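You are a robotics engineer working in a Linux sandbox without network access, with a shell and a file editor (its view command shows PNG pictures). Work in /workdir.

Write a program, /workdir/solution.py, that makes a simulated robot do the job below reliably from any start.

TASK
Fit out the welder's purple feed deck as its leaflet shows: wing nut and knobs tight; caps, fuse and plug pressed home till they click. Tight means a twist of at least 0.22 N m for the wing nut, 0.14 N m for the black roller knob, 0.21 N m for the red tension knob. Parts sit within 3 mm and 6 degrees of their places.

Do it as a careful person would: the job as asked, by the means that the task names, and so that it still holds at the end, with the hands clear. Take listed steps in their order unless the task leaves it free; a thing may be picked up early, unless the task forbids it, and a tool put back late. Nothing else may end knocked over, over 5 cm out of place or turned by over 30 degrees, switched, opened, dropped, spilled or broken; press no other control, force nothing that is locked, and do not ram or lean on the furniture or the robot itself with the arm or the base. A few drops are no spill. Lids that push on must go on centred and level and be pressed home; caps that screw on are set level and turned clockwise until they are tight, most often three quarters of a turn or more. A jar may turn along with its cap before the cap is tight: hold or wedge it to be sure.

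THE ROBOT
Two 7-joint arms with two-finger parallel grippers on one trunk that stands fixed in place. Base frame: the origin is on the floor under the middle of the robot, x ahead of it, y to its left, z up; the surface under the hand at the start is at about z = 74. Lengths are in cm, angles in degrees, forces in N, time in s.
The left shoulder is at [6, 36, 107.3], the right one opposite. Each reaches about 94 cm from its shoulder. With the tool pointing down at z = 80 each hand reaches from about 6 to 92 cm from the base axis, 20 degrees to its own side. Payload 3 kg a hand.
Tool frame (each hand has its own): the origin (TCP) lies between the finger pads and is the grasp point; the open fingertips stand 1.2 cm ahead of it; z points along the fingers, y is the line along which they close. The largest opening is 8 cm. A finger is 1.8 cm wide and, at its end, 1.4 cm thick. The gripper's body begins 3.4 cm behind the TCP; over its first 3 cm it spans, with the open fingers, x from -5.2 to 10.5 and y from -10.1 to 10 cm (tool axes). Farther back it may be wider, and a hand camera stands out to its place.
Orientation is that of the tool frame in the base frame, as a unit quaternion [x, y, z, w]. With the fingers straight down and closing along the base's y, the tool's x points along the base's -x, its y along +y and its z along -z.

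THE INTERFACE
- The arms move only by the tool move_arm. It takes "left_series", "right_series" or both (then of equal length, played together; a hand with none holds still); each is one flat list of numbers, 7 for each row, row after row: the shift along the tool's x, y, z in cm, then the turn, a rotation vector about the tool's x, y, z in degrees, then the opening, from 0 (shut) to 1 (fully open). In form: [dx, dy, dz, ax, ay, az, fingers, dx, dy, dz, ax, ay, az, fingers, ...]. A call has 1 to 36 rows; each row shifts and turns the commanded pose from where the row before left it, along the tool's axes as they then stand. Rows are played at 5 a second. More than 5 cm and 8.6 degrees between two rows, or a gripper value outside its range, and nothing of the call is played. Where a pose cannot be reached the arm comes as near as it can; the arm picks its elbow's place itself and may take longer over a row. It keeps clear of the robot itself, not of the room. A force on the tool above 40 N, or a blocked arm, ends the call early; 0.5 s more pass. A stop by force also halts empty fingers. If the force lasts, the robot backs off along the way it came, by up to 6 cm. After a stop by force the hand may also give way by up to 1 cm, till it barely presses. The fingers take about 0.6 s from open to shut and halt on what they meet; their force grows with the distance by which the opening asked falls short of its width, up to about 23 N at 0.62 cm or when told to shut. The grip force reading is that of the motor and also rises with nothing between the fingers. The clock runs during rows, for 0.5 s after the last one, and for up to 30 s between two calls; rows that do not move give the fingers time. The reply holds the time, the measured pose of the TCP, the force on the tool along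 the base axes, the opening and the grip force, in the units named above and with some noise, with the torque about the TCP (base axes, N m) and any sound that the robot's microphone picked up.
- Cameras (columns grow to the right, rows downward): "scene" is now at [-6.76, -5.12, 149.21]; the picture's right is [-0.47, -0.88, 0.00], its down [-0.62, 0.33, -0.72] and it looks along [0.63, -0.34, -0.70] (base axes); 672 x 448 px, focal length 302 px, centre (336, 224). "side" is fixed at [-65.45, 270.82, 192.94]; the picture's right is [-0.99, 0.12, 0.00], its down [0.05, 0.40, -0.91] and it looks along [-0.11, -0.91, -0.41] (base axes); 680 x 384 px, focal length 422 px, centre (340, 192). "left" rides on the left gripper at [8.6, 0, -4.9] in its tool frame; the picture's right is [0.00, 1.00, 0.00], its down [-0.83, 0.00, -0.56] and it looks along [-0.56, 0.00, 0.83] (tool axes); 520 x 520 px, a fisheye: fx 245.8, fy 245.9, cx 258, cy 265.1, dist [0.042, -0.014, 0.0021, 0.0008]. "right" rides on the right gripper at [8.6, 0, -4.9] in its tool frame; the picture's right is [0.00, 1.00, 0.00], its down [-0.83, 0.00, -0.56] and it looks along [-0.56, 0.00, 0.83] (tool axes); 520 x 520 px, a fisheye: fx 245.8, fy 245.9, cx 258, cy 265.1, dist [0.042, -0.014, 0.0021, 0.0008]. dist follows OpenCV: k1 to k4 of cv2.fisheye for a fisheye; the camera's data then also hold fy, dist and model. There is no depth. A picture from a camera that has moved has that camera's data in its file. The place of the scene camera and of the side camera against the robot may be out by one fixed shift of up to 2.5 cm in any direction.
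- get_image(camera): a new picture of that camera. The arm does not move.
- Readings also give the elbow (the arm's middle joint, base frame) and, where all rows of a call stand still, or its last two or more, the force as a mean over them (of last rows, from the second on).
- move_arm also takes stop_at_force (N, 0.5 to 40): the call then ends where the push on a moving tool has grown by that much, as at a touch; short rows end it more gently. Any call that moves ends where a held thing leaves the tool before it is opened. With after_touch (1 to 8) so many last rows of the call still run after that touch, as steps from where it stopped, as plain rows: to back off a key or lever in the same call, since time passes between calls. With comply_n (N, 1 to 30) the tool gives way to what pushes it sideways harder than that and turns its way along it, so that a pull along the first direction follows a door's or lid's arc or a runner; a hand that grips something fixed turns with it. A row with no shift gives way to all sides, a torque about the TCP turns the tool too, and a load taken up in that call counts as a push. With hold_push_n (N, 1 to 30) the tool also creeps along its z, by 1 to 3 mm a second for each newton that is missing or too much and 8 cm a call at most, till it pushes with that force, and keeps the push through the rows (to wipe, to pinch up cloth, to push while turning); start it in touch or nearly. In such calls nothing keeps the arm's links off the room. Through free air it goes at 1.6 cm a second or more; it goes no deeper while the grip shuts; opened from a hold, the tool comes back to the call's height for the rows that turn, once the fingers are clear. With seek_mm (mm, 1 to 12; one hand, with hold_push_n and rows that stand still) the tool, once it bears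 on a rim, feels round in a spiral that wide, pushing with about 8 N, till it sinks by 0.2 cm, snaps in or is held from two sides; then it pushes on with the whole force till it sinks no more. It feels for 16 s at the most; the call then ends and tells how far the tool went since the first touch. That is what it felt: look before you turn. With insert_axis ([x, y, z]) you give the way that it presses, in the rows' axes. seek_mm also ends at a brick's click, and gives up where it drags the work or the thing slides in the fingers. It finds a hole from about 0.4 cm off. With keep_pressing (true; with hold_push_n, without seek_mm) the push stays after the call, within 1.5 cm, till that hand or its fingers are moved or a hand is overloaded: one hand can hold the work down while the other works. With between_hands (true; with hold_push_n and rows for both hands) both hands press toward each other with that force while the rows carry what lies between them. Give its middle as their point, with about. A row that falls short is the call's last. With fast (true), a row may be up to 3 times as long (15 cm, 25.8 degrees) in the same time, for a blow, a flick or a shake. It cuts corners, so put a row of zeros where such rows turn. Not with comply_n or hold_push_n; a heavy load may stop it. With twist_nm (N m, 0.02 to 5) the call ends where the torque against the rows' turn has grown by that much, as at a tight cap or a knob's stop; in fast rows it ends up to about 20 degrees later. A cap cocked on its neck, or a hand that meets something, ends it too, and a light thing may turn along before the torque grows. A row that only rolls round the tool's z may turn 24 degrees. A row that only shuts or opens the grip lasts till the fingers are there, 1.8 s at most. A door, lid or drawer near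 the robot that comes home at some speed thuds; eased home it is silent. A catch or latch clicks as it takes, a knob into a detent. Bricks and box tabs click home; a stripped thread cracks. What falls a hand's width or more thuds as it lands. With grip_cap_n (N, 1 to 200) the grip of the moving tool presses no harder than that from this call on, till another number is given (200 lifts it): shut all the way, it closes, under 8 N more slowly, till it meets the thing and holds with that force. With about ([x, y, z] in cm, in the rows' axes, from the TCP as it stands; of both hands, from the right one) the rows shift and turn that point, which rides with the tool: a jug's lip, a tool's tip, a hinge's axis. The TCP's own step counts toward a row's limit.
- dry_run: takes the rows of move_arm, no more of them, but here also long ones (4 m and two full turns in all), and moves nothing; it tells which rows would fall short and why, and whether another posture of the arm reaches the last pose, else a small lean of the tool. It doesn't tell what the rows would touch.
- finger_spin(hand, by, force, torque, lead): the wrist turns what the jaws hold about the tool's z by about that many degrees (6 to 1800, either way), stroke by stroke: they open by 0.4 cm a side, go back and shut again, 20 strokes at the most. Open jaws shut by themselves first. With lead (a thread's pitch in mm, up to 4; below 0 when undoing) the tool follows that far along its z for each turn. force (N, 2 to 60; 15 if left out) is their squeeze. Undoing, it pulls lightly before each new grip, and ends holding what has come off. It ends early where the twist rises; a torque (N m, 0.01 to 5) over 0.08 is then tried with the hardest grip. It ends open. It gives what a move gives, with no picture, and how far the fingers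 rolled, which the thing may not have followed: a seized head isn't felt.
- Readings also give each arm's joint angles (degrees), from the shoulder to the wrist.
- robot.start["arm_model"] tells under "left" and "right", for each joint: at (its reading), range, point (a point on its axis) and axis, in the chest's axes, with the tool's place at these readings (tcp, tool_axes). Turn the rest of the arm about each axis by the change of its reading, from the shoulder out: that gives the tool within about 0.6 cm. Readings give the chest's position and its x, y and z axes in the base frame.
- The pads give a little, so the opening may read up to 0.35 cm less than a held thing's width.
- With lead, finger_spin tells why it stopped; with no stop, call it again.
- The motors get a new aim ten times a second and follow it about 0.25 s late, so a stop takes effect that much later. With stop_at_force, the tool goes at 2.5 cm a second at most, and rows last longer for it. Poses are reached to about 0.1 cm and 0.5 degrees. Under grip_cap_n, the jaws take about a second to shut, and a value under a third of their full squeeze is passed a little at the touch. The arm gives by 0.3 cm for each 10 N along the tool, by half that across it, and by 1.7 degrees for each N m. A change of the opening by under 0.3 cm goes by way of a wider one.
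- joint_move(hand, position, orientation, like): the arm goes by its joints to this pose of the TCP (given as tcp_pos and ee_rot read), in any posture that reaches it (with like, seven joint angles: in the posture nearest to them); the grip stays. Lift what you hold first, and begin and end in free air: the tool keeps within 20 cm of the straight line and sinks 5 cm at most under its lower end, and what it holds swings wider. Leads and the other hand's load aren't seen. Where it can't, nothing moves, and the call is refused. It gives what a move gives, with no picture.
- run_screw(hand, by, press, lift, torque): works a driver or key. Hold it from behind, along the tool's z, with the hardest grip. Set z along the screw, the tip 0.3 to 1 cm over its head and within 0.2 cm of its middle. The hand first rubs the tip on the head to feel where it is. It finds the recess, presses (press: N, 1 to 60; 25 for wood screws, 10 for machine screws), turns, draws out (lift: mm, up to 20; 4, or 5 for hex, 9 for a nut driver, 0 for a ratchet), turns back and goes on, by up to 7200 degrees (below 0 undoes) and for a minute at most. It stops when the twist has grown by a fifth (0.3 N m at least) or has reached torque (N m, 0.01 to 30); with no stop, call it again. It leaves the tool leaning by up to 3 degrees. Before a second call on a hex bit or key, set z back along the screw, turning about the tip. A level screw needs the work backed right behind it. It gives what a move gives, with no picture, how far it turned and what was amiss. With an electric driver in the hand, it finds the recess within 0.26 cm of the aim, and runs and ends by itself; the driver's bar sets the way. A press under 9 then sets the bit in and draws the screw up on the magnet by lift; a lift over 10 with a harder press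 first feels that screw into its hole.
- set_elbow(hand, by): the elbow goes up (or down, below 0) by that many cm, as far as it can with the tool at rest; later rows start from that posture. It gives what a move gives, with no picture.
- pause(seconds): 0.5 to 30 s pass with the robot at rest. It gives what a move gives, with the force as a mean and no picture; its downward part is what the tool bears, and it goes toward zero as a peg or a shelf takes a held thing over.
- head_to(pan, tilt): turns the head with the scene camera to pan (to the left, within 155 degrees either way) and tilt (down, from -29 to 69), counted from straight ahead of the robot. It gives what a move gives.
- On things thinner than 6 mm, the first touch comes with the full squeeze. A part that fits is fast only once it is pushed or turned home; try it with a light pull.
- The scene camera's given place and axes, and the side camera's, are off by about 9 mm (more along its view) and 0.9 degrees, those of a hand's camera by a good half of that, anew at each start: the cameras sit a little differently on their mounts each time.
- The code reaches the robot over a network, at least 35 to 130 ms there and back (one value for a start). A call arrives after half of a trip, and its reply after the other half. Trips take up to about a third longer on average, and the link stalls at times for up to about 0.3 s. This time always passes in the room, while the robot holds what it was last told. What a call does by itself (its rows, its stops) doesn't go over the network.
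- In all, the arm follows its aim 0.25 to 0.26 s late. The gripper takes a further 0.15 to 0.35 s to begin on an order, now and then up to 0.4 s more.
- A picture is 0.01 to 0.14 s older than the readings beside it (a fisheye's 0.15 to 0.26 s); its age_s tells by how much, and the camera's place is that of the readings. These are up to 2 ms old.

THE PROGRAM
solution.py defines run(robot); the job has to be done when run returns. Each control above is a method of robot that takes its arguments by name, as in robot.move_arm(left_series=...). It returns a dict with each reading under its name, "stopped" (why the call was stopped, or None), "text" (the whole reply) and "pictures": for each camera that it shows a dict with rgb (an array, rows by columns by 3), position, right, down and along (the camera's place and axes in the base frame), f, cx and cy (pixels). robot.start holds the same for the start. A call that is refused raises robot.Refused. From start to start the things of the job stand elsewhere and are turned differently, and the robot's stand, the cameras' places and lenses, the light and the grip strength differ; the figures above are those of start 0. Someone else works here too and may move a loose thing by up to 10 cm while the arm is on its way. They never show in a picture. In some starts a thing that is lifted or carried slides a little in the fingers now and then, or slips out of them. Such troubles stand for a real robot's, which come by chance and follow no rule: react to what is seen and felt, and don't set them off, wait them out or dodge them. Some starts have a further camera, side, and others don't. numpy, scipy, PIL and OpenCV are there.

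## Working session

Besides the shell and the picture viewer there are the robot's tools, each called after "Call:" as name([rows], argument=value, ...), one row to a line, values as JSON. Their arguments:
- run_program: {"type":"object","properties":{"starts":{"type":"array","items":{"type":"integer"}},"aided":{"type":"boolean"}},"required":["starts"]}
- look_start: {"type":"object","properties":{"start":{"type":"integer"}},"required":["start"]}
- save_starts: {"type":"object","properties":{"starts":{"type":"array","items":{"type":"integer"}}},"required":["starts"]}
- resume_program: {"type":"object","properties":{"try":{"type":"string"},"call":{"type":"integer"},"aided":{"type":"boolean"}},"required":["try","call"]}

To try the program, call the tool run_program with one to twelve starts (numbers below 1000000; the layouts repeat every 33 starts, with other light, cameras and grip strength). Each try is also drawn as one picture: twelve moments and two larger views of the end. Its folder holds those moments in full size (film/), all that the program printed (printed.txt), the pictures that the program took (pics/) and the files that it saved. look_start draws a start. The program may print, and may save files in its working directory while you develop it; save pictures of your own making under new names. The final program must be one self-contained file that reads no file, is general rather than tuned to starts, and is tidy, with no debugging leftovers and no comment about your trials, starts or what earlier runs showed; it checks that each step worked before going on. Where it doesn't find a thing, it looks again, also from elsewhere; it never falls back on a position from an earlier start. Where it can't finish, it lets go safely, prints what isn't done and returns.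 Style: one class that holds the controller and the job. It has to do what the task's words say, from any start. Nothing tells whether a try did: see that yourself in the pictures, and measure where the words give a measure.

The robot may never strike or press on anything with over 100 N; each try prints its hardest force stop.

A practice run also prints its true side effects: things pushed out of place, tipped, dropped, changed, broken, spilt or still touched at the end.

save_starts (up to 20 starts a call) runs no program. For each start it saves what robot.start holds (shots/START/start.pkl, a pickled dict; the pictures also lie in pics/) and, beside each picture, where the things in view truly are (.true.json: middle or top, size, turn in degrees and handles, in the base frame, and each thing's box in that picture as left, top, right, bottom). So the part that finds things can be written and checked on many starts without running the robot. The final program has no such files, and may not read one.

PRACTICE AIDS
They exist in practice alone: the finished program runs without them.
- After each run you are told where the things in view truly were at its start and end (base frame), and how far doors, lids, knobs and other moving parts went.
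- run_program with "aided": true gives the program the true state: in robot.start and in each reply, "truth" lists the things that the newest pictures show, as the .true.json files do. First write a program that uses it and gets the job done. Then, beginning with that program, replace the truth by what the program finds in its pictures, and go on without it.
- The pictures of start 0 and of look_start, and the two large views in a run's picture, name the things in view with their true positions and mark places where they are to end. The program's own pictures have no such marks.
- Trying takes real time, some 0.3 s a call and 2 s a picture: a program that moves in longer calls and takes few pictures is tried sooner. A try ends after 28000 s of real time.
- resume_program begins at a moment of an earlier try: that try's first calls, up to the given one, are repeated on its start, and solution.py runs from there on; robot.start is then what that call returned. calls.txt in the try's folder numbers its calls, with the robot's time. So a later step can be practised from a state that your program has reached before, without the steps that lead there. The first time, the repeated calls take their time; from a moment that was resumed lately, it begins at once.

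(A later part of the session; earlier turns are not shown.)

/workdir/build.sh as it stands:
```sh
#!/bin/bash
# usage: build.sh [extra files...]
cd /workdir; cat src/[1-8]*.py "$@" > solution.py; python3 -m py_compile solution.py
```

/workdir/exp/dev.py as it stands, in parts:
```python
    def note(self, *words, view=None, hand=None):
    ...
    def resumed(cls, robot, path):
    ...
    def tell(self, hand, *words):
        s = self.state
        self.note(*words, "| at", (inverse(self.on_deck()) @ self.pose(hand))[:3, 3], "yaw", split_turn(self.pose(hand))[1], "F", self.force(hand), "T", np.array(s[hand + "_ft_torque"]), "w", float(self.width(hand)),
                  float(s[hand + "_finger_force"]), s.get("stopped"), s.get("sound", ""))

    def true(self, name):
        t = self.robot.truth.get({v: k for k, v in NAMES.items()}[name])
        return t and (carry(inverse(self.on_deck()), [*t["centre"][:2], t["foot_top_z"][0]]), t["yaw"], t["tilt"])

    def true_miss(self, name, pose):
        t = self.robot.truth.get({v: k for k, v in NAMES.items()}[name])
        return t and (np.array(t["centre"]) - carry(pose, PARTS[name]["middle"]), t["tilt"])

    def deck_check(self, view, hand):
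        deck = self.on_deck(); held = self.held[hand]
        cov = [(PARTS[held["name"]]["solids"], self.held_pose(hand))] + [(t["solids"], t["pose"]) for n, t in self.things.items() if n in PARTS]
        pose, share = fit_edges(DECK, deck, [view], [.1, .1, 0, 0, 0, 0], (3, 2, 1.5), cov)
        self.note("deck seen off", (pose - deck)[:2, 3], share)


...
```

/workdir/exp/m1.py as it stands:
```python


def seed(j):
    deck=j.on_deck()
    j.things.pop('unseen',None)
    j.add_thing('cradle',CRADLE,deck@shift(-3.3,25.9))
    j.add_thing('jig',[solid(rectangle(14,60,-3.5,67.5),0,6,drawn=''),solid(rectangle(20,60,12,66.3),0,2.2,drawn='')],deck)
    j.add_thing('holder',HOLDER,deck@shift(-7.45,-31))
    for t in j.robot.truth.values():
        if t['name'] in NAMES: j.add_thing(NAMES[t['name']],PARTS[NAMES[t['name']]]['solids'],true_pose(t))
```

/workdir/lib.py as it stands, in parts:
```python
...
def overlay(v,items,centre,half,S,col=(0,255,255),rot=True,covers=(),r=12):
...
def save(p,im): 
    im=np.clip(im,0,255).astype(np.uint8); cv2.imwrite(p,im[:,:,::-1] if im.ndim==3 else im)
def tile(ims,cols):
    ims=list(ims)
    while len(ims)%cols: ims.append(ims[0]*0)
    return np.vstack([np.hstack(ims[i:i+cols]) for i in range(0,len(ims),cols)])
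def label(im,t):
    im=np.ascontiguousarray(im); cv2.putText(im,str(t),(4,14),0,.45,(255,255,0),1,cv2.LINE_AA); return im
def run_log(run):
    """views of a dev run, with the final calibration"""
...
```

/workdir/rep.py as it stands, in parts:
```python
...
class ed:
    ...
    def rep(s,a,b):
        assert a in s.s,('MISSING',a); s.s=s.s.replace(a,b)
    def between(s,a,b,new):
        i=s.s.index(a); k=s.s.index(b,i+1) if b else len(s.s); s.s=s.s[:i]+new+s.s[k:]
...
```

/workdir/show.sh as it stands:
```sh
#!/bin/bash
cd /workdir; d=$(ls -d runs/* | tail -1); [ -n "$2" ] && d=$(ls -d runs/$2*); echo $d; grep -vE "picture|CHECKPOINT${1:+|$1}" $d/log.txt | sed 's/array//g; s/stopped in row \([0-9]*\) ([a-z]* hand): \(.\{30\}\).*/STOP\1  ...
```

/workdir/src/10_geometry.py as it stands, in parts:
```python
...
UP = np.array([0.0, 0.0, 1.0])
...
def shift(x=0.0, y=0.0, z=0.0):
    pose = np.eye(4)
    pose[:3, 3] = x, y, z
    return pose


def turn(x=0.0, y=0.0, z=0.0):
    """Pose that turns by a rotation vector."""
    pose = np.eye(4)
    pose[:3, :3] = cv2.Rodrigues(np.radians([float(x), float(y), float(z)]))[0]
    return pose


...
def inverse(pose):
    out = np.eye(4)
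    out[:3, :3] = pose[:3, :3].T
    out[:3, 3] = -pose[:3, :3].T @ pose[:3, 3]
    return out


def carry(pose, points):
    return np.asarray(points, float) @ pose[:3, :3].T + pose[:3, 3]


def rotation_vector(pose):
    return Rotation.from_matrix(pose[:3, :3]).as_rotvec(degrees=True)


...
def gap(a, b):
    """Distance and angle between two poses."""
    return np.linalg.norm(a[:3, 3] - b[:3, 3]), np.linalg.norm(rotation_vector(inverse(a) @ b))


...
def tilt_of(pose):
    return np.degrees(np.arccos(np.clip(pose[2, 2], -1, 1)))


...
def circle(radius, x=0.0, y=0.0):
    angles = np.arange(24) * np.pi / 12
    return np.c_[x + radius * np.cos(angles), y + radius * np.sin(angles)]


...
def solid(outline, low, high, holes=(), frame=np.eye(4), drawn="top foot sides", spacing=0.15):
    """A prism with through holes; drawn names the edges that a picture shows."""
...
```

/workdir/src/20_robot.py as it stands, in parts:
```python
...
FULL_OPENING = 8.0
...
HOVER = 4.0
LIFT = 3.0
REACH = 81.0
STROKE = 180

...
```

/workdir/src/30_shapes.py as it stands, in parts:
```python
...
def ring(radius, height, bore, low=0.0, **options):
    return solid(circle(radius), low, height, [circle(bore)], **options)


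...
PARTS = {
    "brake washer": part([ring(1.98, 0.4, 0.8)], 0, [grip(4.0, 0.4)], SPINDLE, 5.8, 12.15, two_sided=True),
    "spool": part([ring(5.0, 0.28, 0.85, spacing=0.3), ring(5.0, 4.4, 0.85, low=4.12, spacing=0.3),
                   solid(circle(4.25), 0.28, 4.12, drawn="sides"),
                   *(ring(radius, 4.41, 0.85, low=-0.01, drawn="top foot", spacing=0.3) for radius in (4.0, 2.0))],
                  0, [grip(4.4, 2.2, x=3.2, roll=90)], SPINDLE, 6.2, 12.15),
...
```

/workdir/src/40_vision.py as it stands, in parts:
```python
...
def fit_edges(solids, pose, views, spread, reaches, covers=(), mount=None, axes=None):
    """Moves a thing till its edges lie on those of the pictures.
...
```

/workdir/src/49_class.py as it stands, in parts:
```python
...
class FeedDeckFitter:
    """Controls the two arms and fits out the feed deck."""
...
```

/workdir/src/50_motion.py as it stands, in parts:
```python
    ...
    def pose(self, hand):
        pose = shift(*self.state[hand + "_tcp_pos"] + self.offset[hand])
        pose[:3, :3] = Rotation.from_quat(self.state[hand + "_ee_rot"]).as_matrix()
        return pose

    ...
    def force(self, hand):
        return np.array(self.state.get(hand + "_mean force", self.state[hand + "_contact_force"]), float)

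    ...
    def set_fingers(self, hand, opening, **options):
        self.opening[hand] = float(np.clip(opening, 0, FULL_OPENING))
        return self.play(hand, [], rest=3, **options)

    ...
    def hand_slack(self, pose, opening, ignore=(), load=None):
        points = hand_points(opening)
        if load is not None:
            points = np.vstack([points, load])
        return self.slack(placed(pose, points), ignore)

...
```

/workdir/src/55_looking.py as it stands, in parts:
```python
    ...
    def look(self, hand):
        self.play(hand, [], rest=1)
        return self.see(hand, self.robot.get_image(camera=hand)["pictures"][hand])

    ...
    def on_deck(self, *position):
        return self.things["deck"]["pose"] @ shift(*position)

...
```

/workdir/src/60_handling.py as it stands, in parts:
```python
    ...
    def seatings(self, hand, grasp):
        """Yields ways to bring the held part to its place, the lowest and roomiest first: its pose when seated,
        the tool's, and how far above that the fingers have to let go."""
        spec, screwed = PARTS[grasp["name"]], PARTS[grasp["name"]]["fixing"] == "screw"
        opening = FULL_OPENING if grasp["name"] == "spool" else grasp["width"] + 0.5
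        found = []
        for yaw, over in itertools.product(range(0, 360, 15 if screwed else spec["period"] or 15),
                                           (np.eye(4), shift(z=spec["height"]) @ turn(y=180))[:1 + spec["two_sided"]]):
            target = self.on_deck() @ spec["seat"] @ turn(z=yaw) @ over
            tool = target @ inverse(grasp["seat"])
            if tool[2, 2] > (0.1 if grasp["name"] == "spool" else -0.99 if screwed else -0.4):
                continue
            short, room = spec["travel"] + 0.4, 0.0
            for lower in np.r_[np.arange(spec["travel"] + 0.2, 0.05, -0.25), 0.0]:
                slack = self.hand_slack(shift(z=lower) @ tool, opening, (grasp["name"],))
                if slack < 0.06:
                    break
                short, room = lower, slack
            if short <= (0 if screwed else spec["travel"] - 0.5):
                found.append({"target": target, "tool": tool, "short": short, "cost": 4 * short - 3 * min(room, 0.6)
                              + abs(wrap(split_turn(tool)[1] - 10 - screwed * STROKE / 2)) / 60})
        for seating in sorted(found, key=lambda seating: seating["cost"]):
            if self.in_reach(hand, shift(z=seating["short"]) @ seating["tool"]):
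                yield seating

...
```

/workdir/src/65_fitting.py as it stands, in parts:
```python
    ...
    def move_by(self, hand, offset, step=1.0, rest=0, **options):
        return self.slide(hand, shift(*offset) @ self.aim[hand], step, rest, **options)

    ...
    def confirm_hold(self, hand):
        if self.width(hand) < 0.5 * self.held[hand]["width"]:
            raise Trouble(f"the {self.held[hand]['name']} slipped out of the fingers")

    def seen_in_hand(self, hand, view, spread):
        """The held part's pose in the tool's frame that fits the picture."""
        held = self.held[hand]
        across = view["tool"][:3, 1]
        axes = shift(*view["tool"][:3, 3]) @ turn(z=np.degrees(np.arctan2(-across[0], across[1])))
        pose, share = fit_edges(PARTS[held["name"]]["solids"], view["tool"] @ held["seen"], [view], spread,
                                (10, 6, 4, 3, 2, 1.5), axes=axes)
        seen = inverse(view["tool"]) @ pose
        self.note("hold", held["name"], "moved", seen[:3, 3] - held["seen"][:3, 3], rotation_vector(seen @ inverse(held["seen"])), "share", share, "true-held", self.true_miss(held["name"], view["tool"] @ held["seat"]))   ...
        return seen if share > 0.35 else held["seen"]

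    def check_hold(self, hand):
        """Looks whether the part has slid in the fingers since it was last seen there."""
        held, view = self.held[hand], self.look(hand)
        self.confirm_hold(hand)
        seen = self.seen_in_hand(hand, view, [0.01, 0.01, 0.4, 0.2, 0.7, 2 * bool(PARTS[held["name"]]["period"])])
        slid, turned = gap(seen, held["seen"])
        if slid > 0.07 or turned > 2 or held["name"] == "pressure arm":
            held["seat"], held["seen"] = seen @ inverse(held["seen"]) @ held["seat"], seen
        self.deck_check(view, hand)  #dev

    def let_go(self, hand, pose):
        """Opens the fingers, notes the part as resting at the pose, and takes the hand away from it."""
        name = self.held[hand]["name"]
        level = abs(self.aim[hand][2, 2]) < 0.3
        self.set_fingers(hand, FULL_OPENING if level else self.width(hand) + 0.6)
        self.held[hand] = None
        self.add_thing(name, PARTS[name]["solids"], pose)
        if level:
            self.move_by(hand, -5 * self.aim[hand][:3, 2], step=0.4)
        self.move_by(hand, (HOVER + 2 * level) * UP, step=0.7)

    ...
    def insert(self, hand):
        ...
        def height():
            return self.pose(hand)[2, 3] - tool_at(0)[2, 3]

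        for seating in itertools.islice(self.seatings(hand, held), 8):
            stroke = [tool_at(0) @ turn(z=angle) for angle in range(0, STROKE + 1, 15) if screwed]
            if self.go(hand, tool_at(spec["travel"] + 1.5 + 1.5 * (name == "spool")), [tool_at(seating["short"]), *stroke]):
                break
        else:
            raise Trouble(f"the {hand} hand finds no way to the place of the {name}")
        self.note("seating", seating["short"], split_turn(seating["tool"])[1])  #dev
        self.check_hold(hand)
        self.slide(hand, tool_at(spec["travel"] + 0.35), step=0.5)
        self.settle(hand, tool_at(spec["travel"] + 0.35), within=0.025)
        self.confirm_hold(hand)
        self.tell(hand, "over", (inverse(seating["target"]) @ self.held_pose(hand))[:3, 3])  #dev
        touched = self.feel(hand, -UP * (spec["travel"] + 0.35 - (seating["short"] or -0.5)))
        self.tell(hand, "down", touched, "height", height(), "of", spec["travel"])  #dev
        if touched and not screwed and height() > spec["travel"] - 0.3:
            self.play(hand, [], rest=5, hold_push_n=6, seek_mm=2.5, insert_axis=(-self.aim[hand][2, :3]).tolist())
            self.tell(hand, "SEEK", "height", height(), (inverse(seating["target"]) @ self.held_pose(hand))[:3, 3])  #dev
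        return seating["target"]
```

```bash
cd /workdir && ./show.sh
```

```text
runs/023_start13
[65] 105.0 TAKE brake washer right lean 20 yaw 15.00 opening 5.20 turns False
[70] 119.8 refit brake washer [-6.56 29.49 1.29] moved 0.03 yaw -90.00 share 0.74 true (([-6.54, 29.47, 1.29]), -90.0, 0)
[74] 127.5 shut [ 0.02 0. -0.03] | at [-7. 29.34 2.78] yaw 15.06 F [-0.04 0.15 0.04] T [0.02 0. 0.01] w 3.74 43.00 None 
[76] 128.3 hold brake washer moved [-0.04 0.01 -0.03] [-0. 0. 0.] share 0.66 true-held (([0.01, 0.01, 0. ]), 0)
[78] 133.6 seating 2.30 14.98
[80] 134.4 hold brake washer moved [-0. -0. -0.05] [-0.02 0.67 0.01] share 0.87 true-held (([ 0.07, -0.02, -0.02]), 0)
[80] 134.4 deck seen off [-0.03 0.01] 0.88
[81] 135.7 over [0.01 0.01 6.69] | at [ 0.06 8.06 13.98] yaw 15.06 F [0. 0. 0.3] T [ 0. -0.02 -0.01] w 3.74 42.70 None 
[82] 137.4 down True height 6.32 of 6.35 | at [ 0.11 8.12 13.61] yaw 15.06 F [-0.9 0.3 0.7] T [0.04 0.01 0.03] w 3.74 43.00 STOP6 the force on the tool changed 
[83] 143.0 SEEK height 2.08 [ 0.01 -0.09 2.08] | at [-0.05 8.06 9.37] yaw 15.06 F [-0.85 -0.68 1.52] T [ 0.07 -0.08 0. ] w 3.74 42.90 STOP5 the force on the tool passed i
[87] 146.9 true (([0.47, 8.17, 5.79]), -90.0, 0)
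[87] 146.9 TAKE spool left lean 0 yaw -90.00 opening 5.60 turns False
[92] 163.3 refit spool [ 1.79 25.41 5.49] moved 0.07 yaw -0.03 share 0.73 true (([-0.44, 25.47, 0.59]), -90.0, 90)
[98] 172.1 shut [ 0.01 0. -0.05] | at [-0.43 25.39 9.18] yaw -90.16 F [-0.02 -0.14 0.31] T [-0.03 -0.05 -0.03] w 4.37 43.50 None 
[100] 172.8 hold spool moved [ 0.01 -0.09 0.05] [ 0. 0. -0.] share 0.61 true-held (([-0.11, 0.08, -0.04]), 90)
[102] 181.1 seating 2.90 -15.02
[104] 181.8 hold spool moved [ 0.01 -0.04 -0. ] [-0.2 -0. 0.14] share 0.50 true-held (([-0.22, -0.06, 0.07]), 0)
[104] 181.8 deck seen off [ 0.04 -0.05] 0.82
[107] 185.3 over [ 0.01 -0.01 6.23] | at [ 1.44 11.72 14.65] yaw -15.07 F [-0.6 0.2 -5.2] T [ 0.19 -0.06 0.02] w 4.37 43.20 None 
[108] 186.7 down True height 5.92 of 5.95 | at [ 1.51 11.78 14.32] yaw -15.07 F [ 0. 0.2 -3.7] T [ 0.13 -0.07 0.03] w 4.37 42.90 STOP4 the force on the tool changed 
[109] 192.2 SEEK height 1.84 [ 0.11 -0.19 1.72] | at [ 1.64 11.71 10.24] yaw -14.86 F [ 0.92 -0.02 -3.6 ] T [ 0.17 -0.02 0. ] w 4.37 43.10 STOP5 it sank and bears again, or is
[114] 199.0 true (([ 0.17, 7.57, 10.29]), -7.0, 7)
[114] 199.0 TAKE spool washer right lean 0 yaw 56.00 opening 4.80 turns False
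[83] move_arm {'right_series': 5, 'hold_push_n': 6, 'seek_mm': 2.5, 'insert_axis': [0.34190707774208723, -0.0005203486335845012, 0.9397336215264227]}  the right tool went since the first touch: [-0.15, -0.05, -4.25] stops so far: 1, the hardest at 40 N stopped
[111] move_arm {'left_series': 13}  stops so far: 2, the hardest at 40 N stopped in row 8 (left hand): the force on the tool passed its limit at 40 N (the readings are from after the stop); the commanded pose is now the measured one
[116] move_arm {'left_series': 15}  stops so far: 3, the hardest at 42 N stopped in row 2 (left hand): the force on the tool passed its limit at 42 N (the readings are from after the stop); the commanded pose is now the measured one
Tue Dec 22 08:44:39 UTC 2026
```

```bash
cd /workdir && ls runs/023_start13 runs/023_start13/film runs/023_start13/pics | head -60 | tr '\n' ' '; sed -n '44,52p' runs/023_start13/replies.txt | cut -c1-420
```

```text
runs/023_start13: calls.txt ck_brake_washer_done.pkl ck_brake_washer_in.pkl ck_spool_done.pkl ck_spool_in.pkl film film.png log.pkl log.txt pics printed.txt replies.txt solution.py  runs/023_start13/film: 00_105s.png 01_111s.png 02_119s.png 03_125s.png 04_134s.png 05_143s.png 06_155s.png 07_164s.png 08_173s.png 09_184s.png 10_194s.png 11_202s.png  runs/023_start13/pics: 082_left.json 082_left.png 089_right.json 089_right.png 096_right.json 096_right.png 101_right.json 101_right.png 109_right.json 109_right.png 115_left.json 115_left.png 124_left.json 124_left.png 129_left.json 129_left.png 141_left.json 141_left.png [109] move_arm {'left_series': 5, 'hold_push_n': 6, 'seek_mm': 2.5, 'insert_axis': [0.0034755327099250943, 0.9999749889701357, 0.006159716434947797]} left joints allow a turn about the tool's z of: [150.0, -170.0] the left tool went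 since the first touch: [0.1, -0.03, -4.0] stops so far: 1, the hardest at 40 N stopped in row 5 (left hand): it sank and bears again, or is held from two sides; the commanded pose is now 
[110] move_arm {'left_series': 3} left joints allow a turn about the tool's z of: [150.0, -170.0] stops so far: 1, the hardest at 40 N
[111] move_arm {'left_series': 13} left joints allow a turn about the tool's z of: [150.0, -170.0] stops so far: 2, the hardest at 40 N stopped in row 8 (left hand): the force on the tool passed its limit at 40 N (the readings are from after the stop); the commanded pose is now the measured one
[112] move_arm {'left_series': 9} left joints allow a turn about the tool's z of: [160.0, -170.0] stops so far: 2, the hardest at 40 N
[113] move_arm {'left_series': 1} left joints allow a turn about the tool's z of: [160.0, -170.0] stops so far: 2, the hardest at 40 N
[114] get_image {'camera': 'left'} 
[115] move_arm {'right_series': 3} right joints allow a turn about the tool's z of: [180.0, -270.0] stops so far: 2, the hardest at 40 N
[116] move_arm {'left_series': 15} left joints allow a turn about the tool's z of: [160.0, -170.0] stops so far: 3, the hardest at 42 N stopped in row 2 (left hand): the force on the tool passed its limit at 42 N (the readings are from after the stop); the commanded pose is now the measured one
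```

View /workdir/runs/023_start13/film.png

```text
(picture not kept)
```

```bash
cd /workdir && cat > t25.py <<'E'
from lib import *
V,L=run_log('023_start13'); ims=[]
for i,v in enumerate(V):
    h=v['held']
    if not h: continue
    n=h['name']; spec=PARTS[n]; pose=v['tool']@h['seat']
    t=v['truth'][{'spool':'blue wire spool'}.get(n,n)]
    for spread in ([.3,.05,.3,1,0,1],[.3,.02,.02,0,0,0]):
        p,share=fit_edges(spec['solids'],pose,[v],spread,(10,6,4,3,2,1.5),axes=v['tool'])
        print(i,n,'moved',(inverse(v['tool'])@p)[:3,3]-h['seat'][:3,3],'mid',carry(p,spec['middle']),'true',t['centre'],'was',carry(pose,spec['middle']),round(share,2),'tilt',round(tilt_of(p),1))
    ims.append(overlay(v,[(spec['solids'],pose)],carry(pose,spec['middle']),130,2.5,r=8))
save('v/a.png',tile(ims,2))
E
rm -f v/a.png; python3 t25.py
```

```text
1 brake washer moved [-0.279  0.003  0.106] mid [53.483 13.568 75.495] true [53.2, 13.5, 75.5] was [53.194 13.49  75.5  ] 0.82 tilt 0.5
1 brake washer moved [-0.11   0.003  0.004] mid [53.295 13.52  75.534] true [53.2, 13.5, 75.5] was [53.194 13.49  75.5  ] 0.7 tilt 0.1
2 brake washer moved [-0.322 -0.002  0.101] mid [60.461 -7.696 87.935] true [60.2, -7.8, 87.9] was [60.134 -7.78  87.92 ] 0.9 tilt 0.1
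2 brake washer moved [-0.191 -0.003  0.01 ] mid [60.312 -7.736 87.976] true [60.2, -7.8, 87.9] was [60.134 -7.78  87.92 ] 0.89 tilt 0.1
5 spool moved [ 0.026 -0.097  0.074] mid [59.218  9.438 79.479] true [59.2, 9.5, 79.5] was [59.315  9.417 79.54 ] 0.71 tilt 89.8
5 spool moved [-0.024 -0.076  0.029] mid [59.239  9.394 79.51 ] true [59.2, 9.5, 79.5] was [59.315  9.417 79.54 ] 0.58 tilt 90.2
6 spool moved [ 0.096 -0.115  0.15 ] mid [59.893 -7.757 90.941] true [59.8, -7.7, 90.9] was [60.015 -7.64  90.826] 0.61 tilt 0.6
6 spool moved [ 0.113 -0.065 -0.001] mid [59.907 -7.609 90.892] true [59.8, -7.7, 90.9] was [60.015 -7.64  90.826] 0.41 tilt 0.4
```

View /workdir/v/a.png

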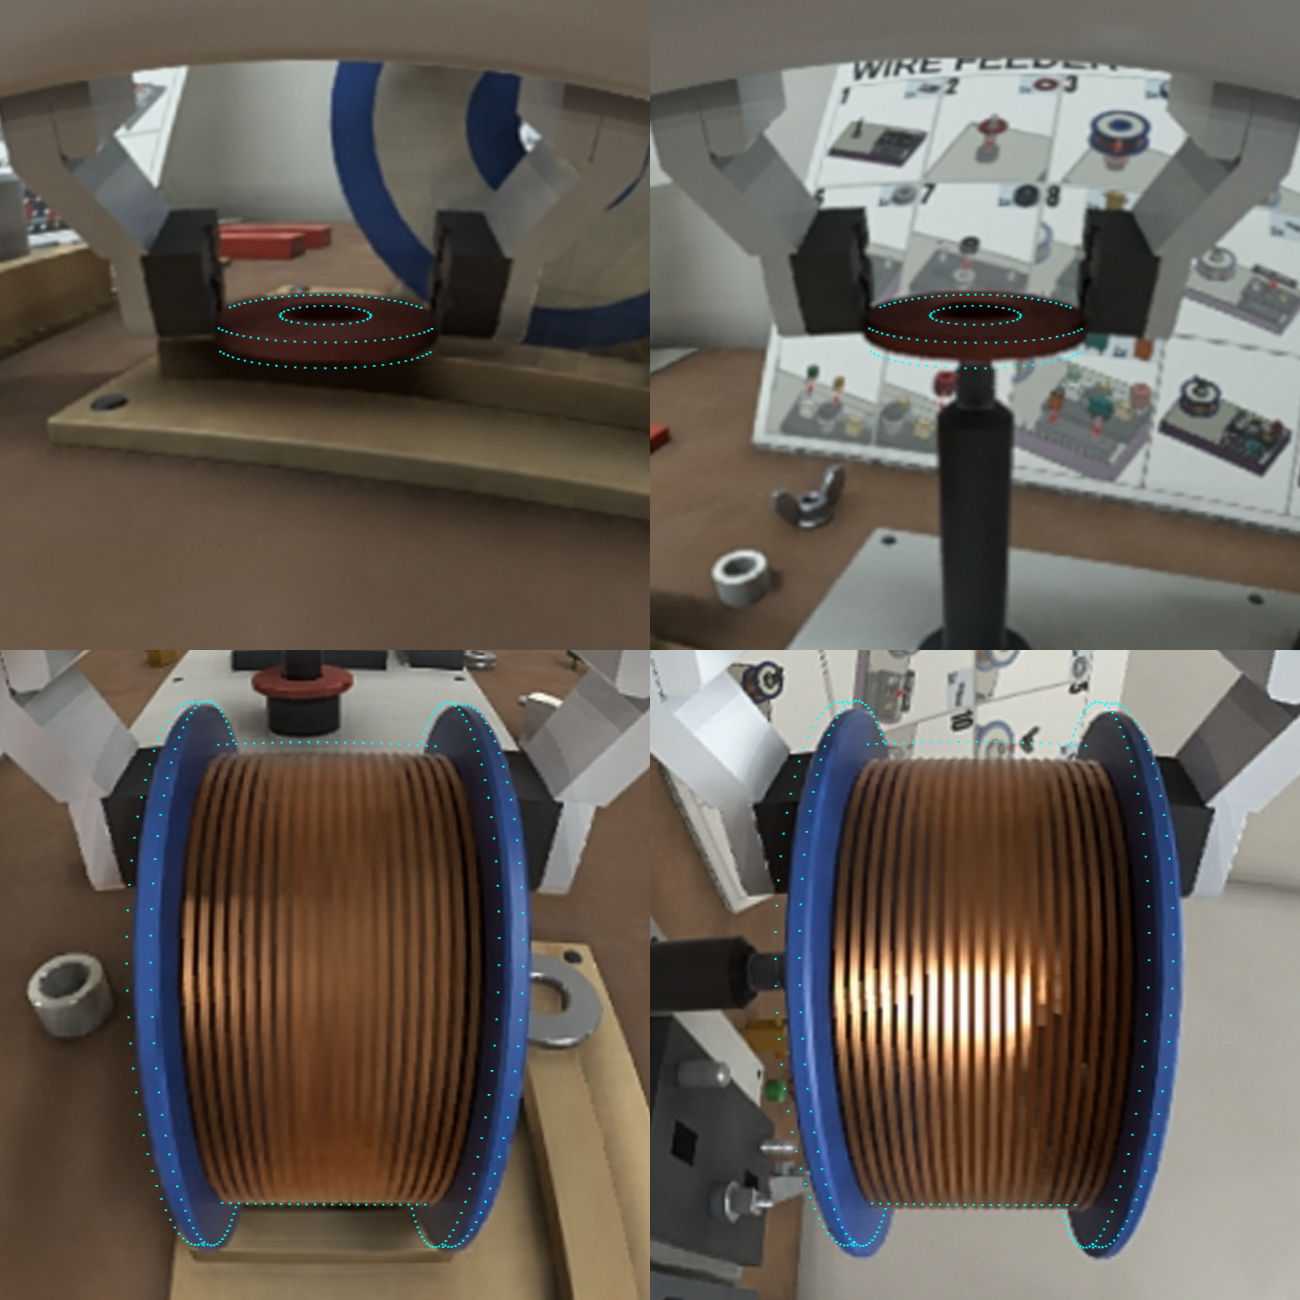

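```bash
cd /workdir && cat > t26.py <<'E'
from lib import *
V,L=run_log('023_start13')
for R,r,H in [(5,4.25,4.4),(4.9,4.25,4.4),(4.9,4.15,4.4),(4.85,4.15,4.4),(4.8,4.1,4.4),(4.9,4.15,4.3),(4.95,4.2,4.4)]:
    sol=[ring(R,.28,.85,spacing=.3),ring(R,H,.85,low=H-.28,spacing=.3),solid(circle(r),.28,H-.28,drawn='sides')]
    o=[]
    for i in (5,6):
        v=V[i]; pose=v['tool']@v['held']['seat']
        p,share=fit_edges(sol,pose,[v],[.3,.1,.3,1,0,1],(10,6,4,3,2,1.5),axes=v['tool']); o+=[carry(p,[0,0,H/2]),round(share,2)]
    print(R,r,H,*o)
for R,H in [(1.98,.4),(1.93,.4),(1.9,.4),(1.93,.35),(1.98,.35),(1.88,.35)]:
    sol=[ring(R,H,.8)]; o=[]
    for i in (0,1,2):
        v=V[i]; pose=v['tool']@V[i]['held']['seat'] if i else v['things']['brake washer']
        p,share=fit_edges(sol,pose,[v],[.3,.05,.03,0,3,0],(10,6,4,3,2,1.5),axes=shift(*pose[:3,3])@turn(z=15)); o+=[carry(p,[0,0,H/2]),round(share,2)]
    print(R,H,*o)
E
python3 t26.py
```

```text
5 4.25 4.4 [59.216  9.438 79.48 ] 0.71 [59.89  -7.751 90.951] 0.6
4.9 4.25 4.4 [59.219  9.556 79.57 ] 0.67 [59.763 -7.585 90.955] 0.56
4.9 4.15 4.4 [59.212  9.531 79.57 ] 0.7 [59.805 -7.649 90.939] 0.59
4.85 4.15 4.4 [59.234  9.554 79.632] 0.63 [59.826 -7.567 90.922] 0.55
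4.8 4.1 4.4 [59.255  9.612 79.614] 0.63 [59.769 -7.536 90.9  ] 0.56
4.9 4.15 4.3 [59.249  9.448 79.448] 0.54 [59.86  -7.751 90.924] 0.58
4.95 4.2 4.4 [59.21   9.488 79.527] 0.72 [59.846 -7.689 90.949] 0.55
1.98 0.4 [53.174 13.519 75.501] 0.7 [53.451 13.553 75.505] 0.81 [60.467 -7.697 87.933] 0.91
1.93 0.4 [53.142 13.531 75.514] 0.66 [53.401 13.546 75.512] 0.82 [60.389 -7.711 87.948] 0.9
1.9 0.4 [53.184 13.519 75.508] 0.59 [53.371 13.543 75.518] 0.77 [60.351 -7.723 87.954] 0.87
1.93 0.35 [53.229 13.551 75.49 ] 0.66 [53.461 13.564 75.509] 0.74 [60.472 -7.688 87.932] 0.76
1.98 0.35 [53.24  13.543 75.485] 0.76 [53.49  13.573 75.505] 0.79 [60.499 -7.684 87.927] 0.75
1.88 0.35 [53.266 13.54  75.483] 0.66 [53.457 13.567 75.508] 0.67 [60.442 -7.698 87.935] 0.71
```

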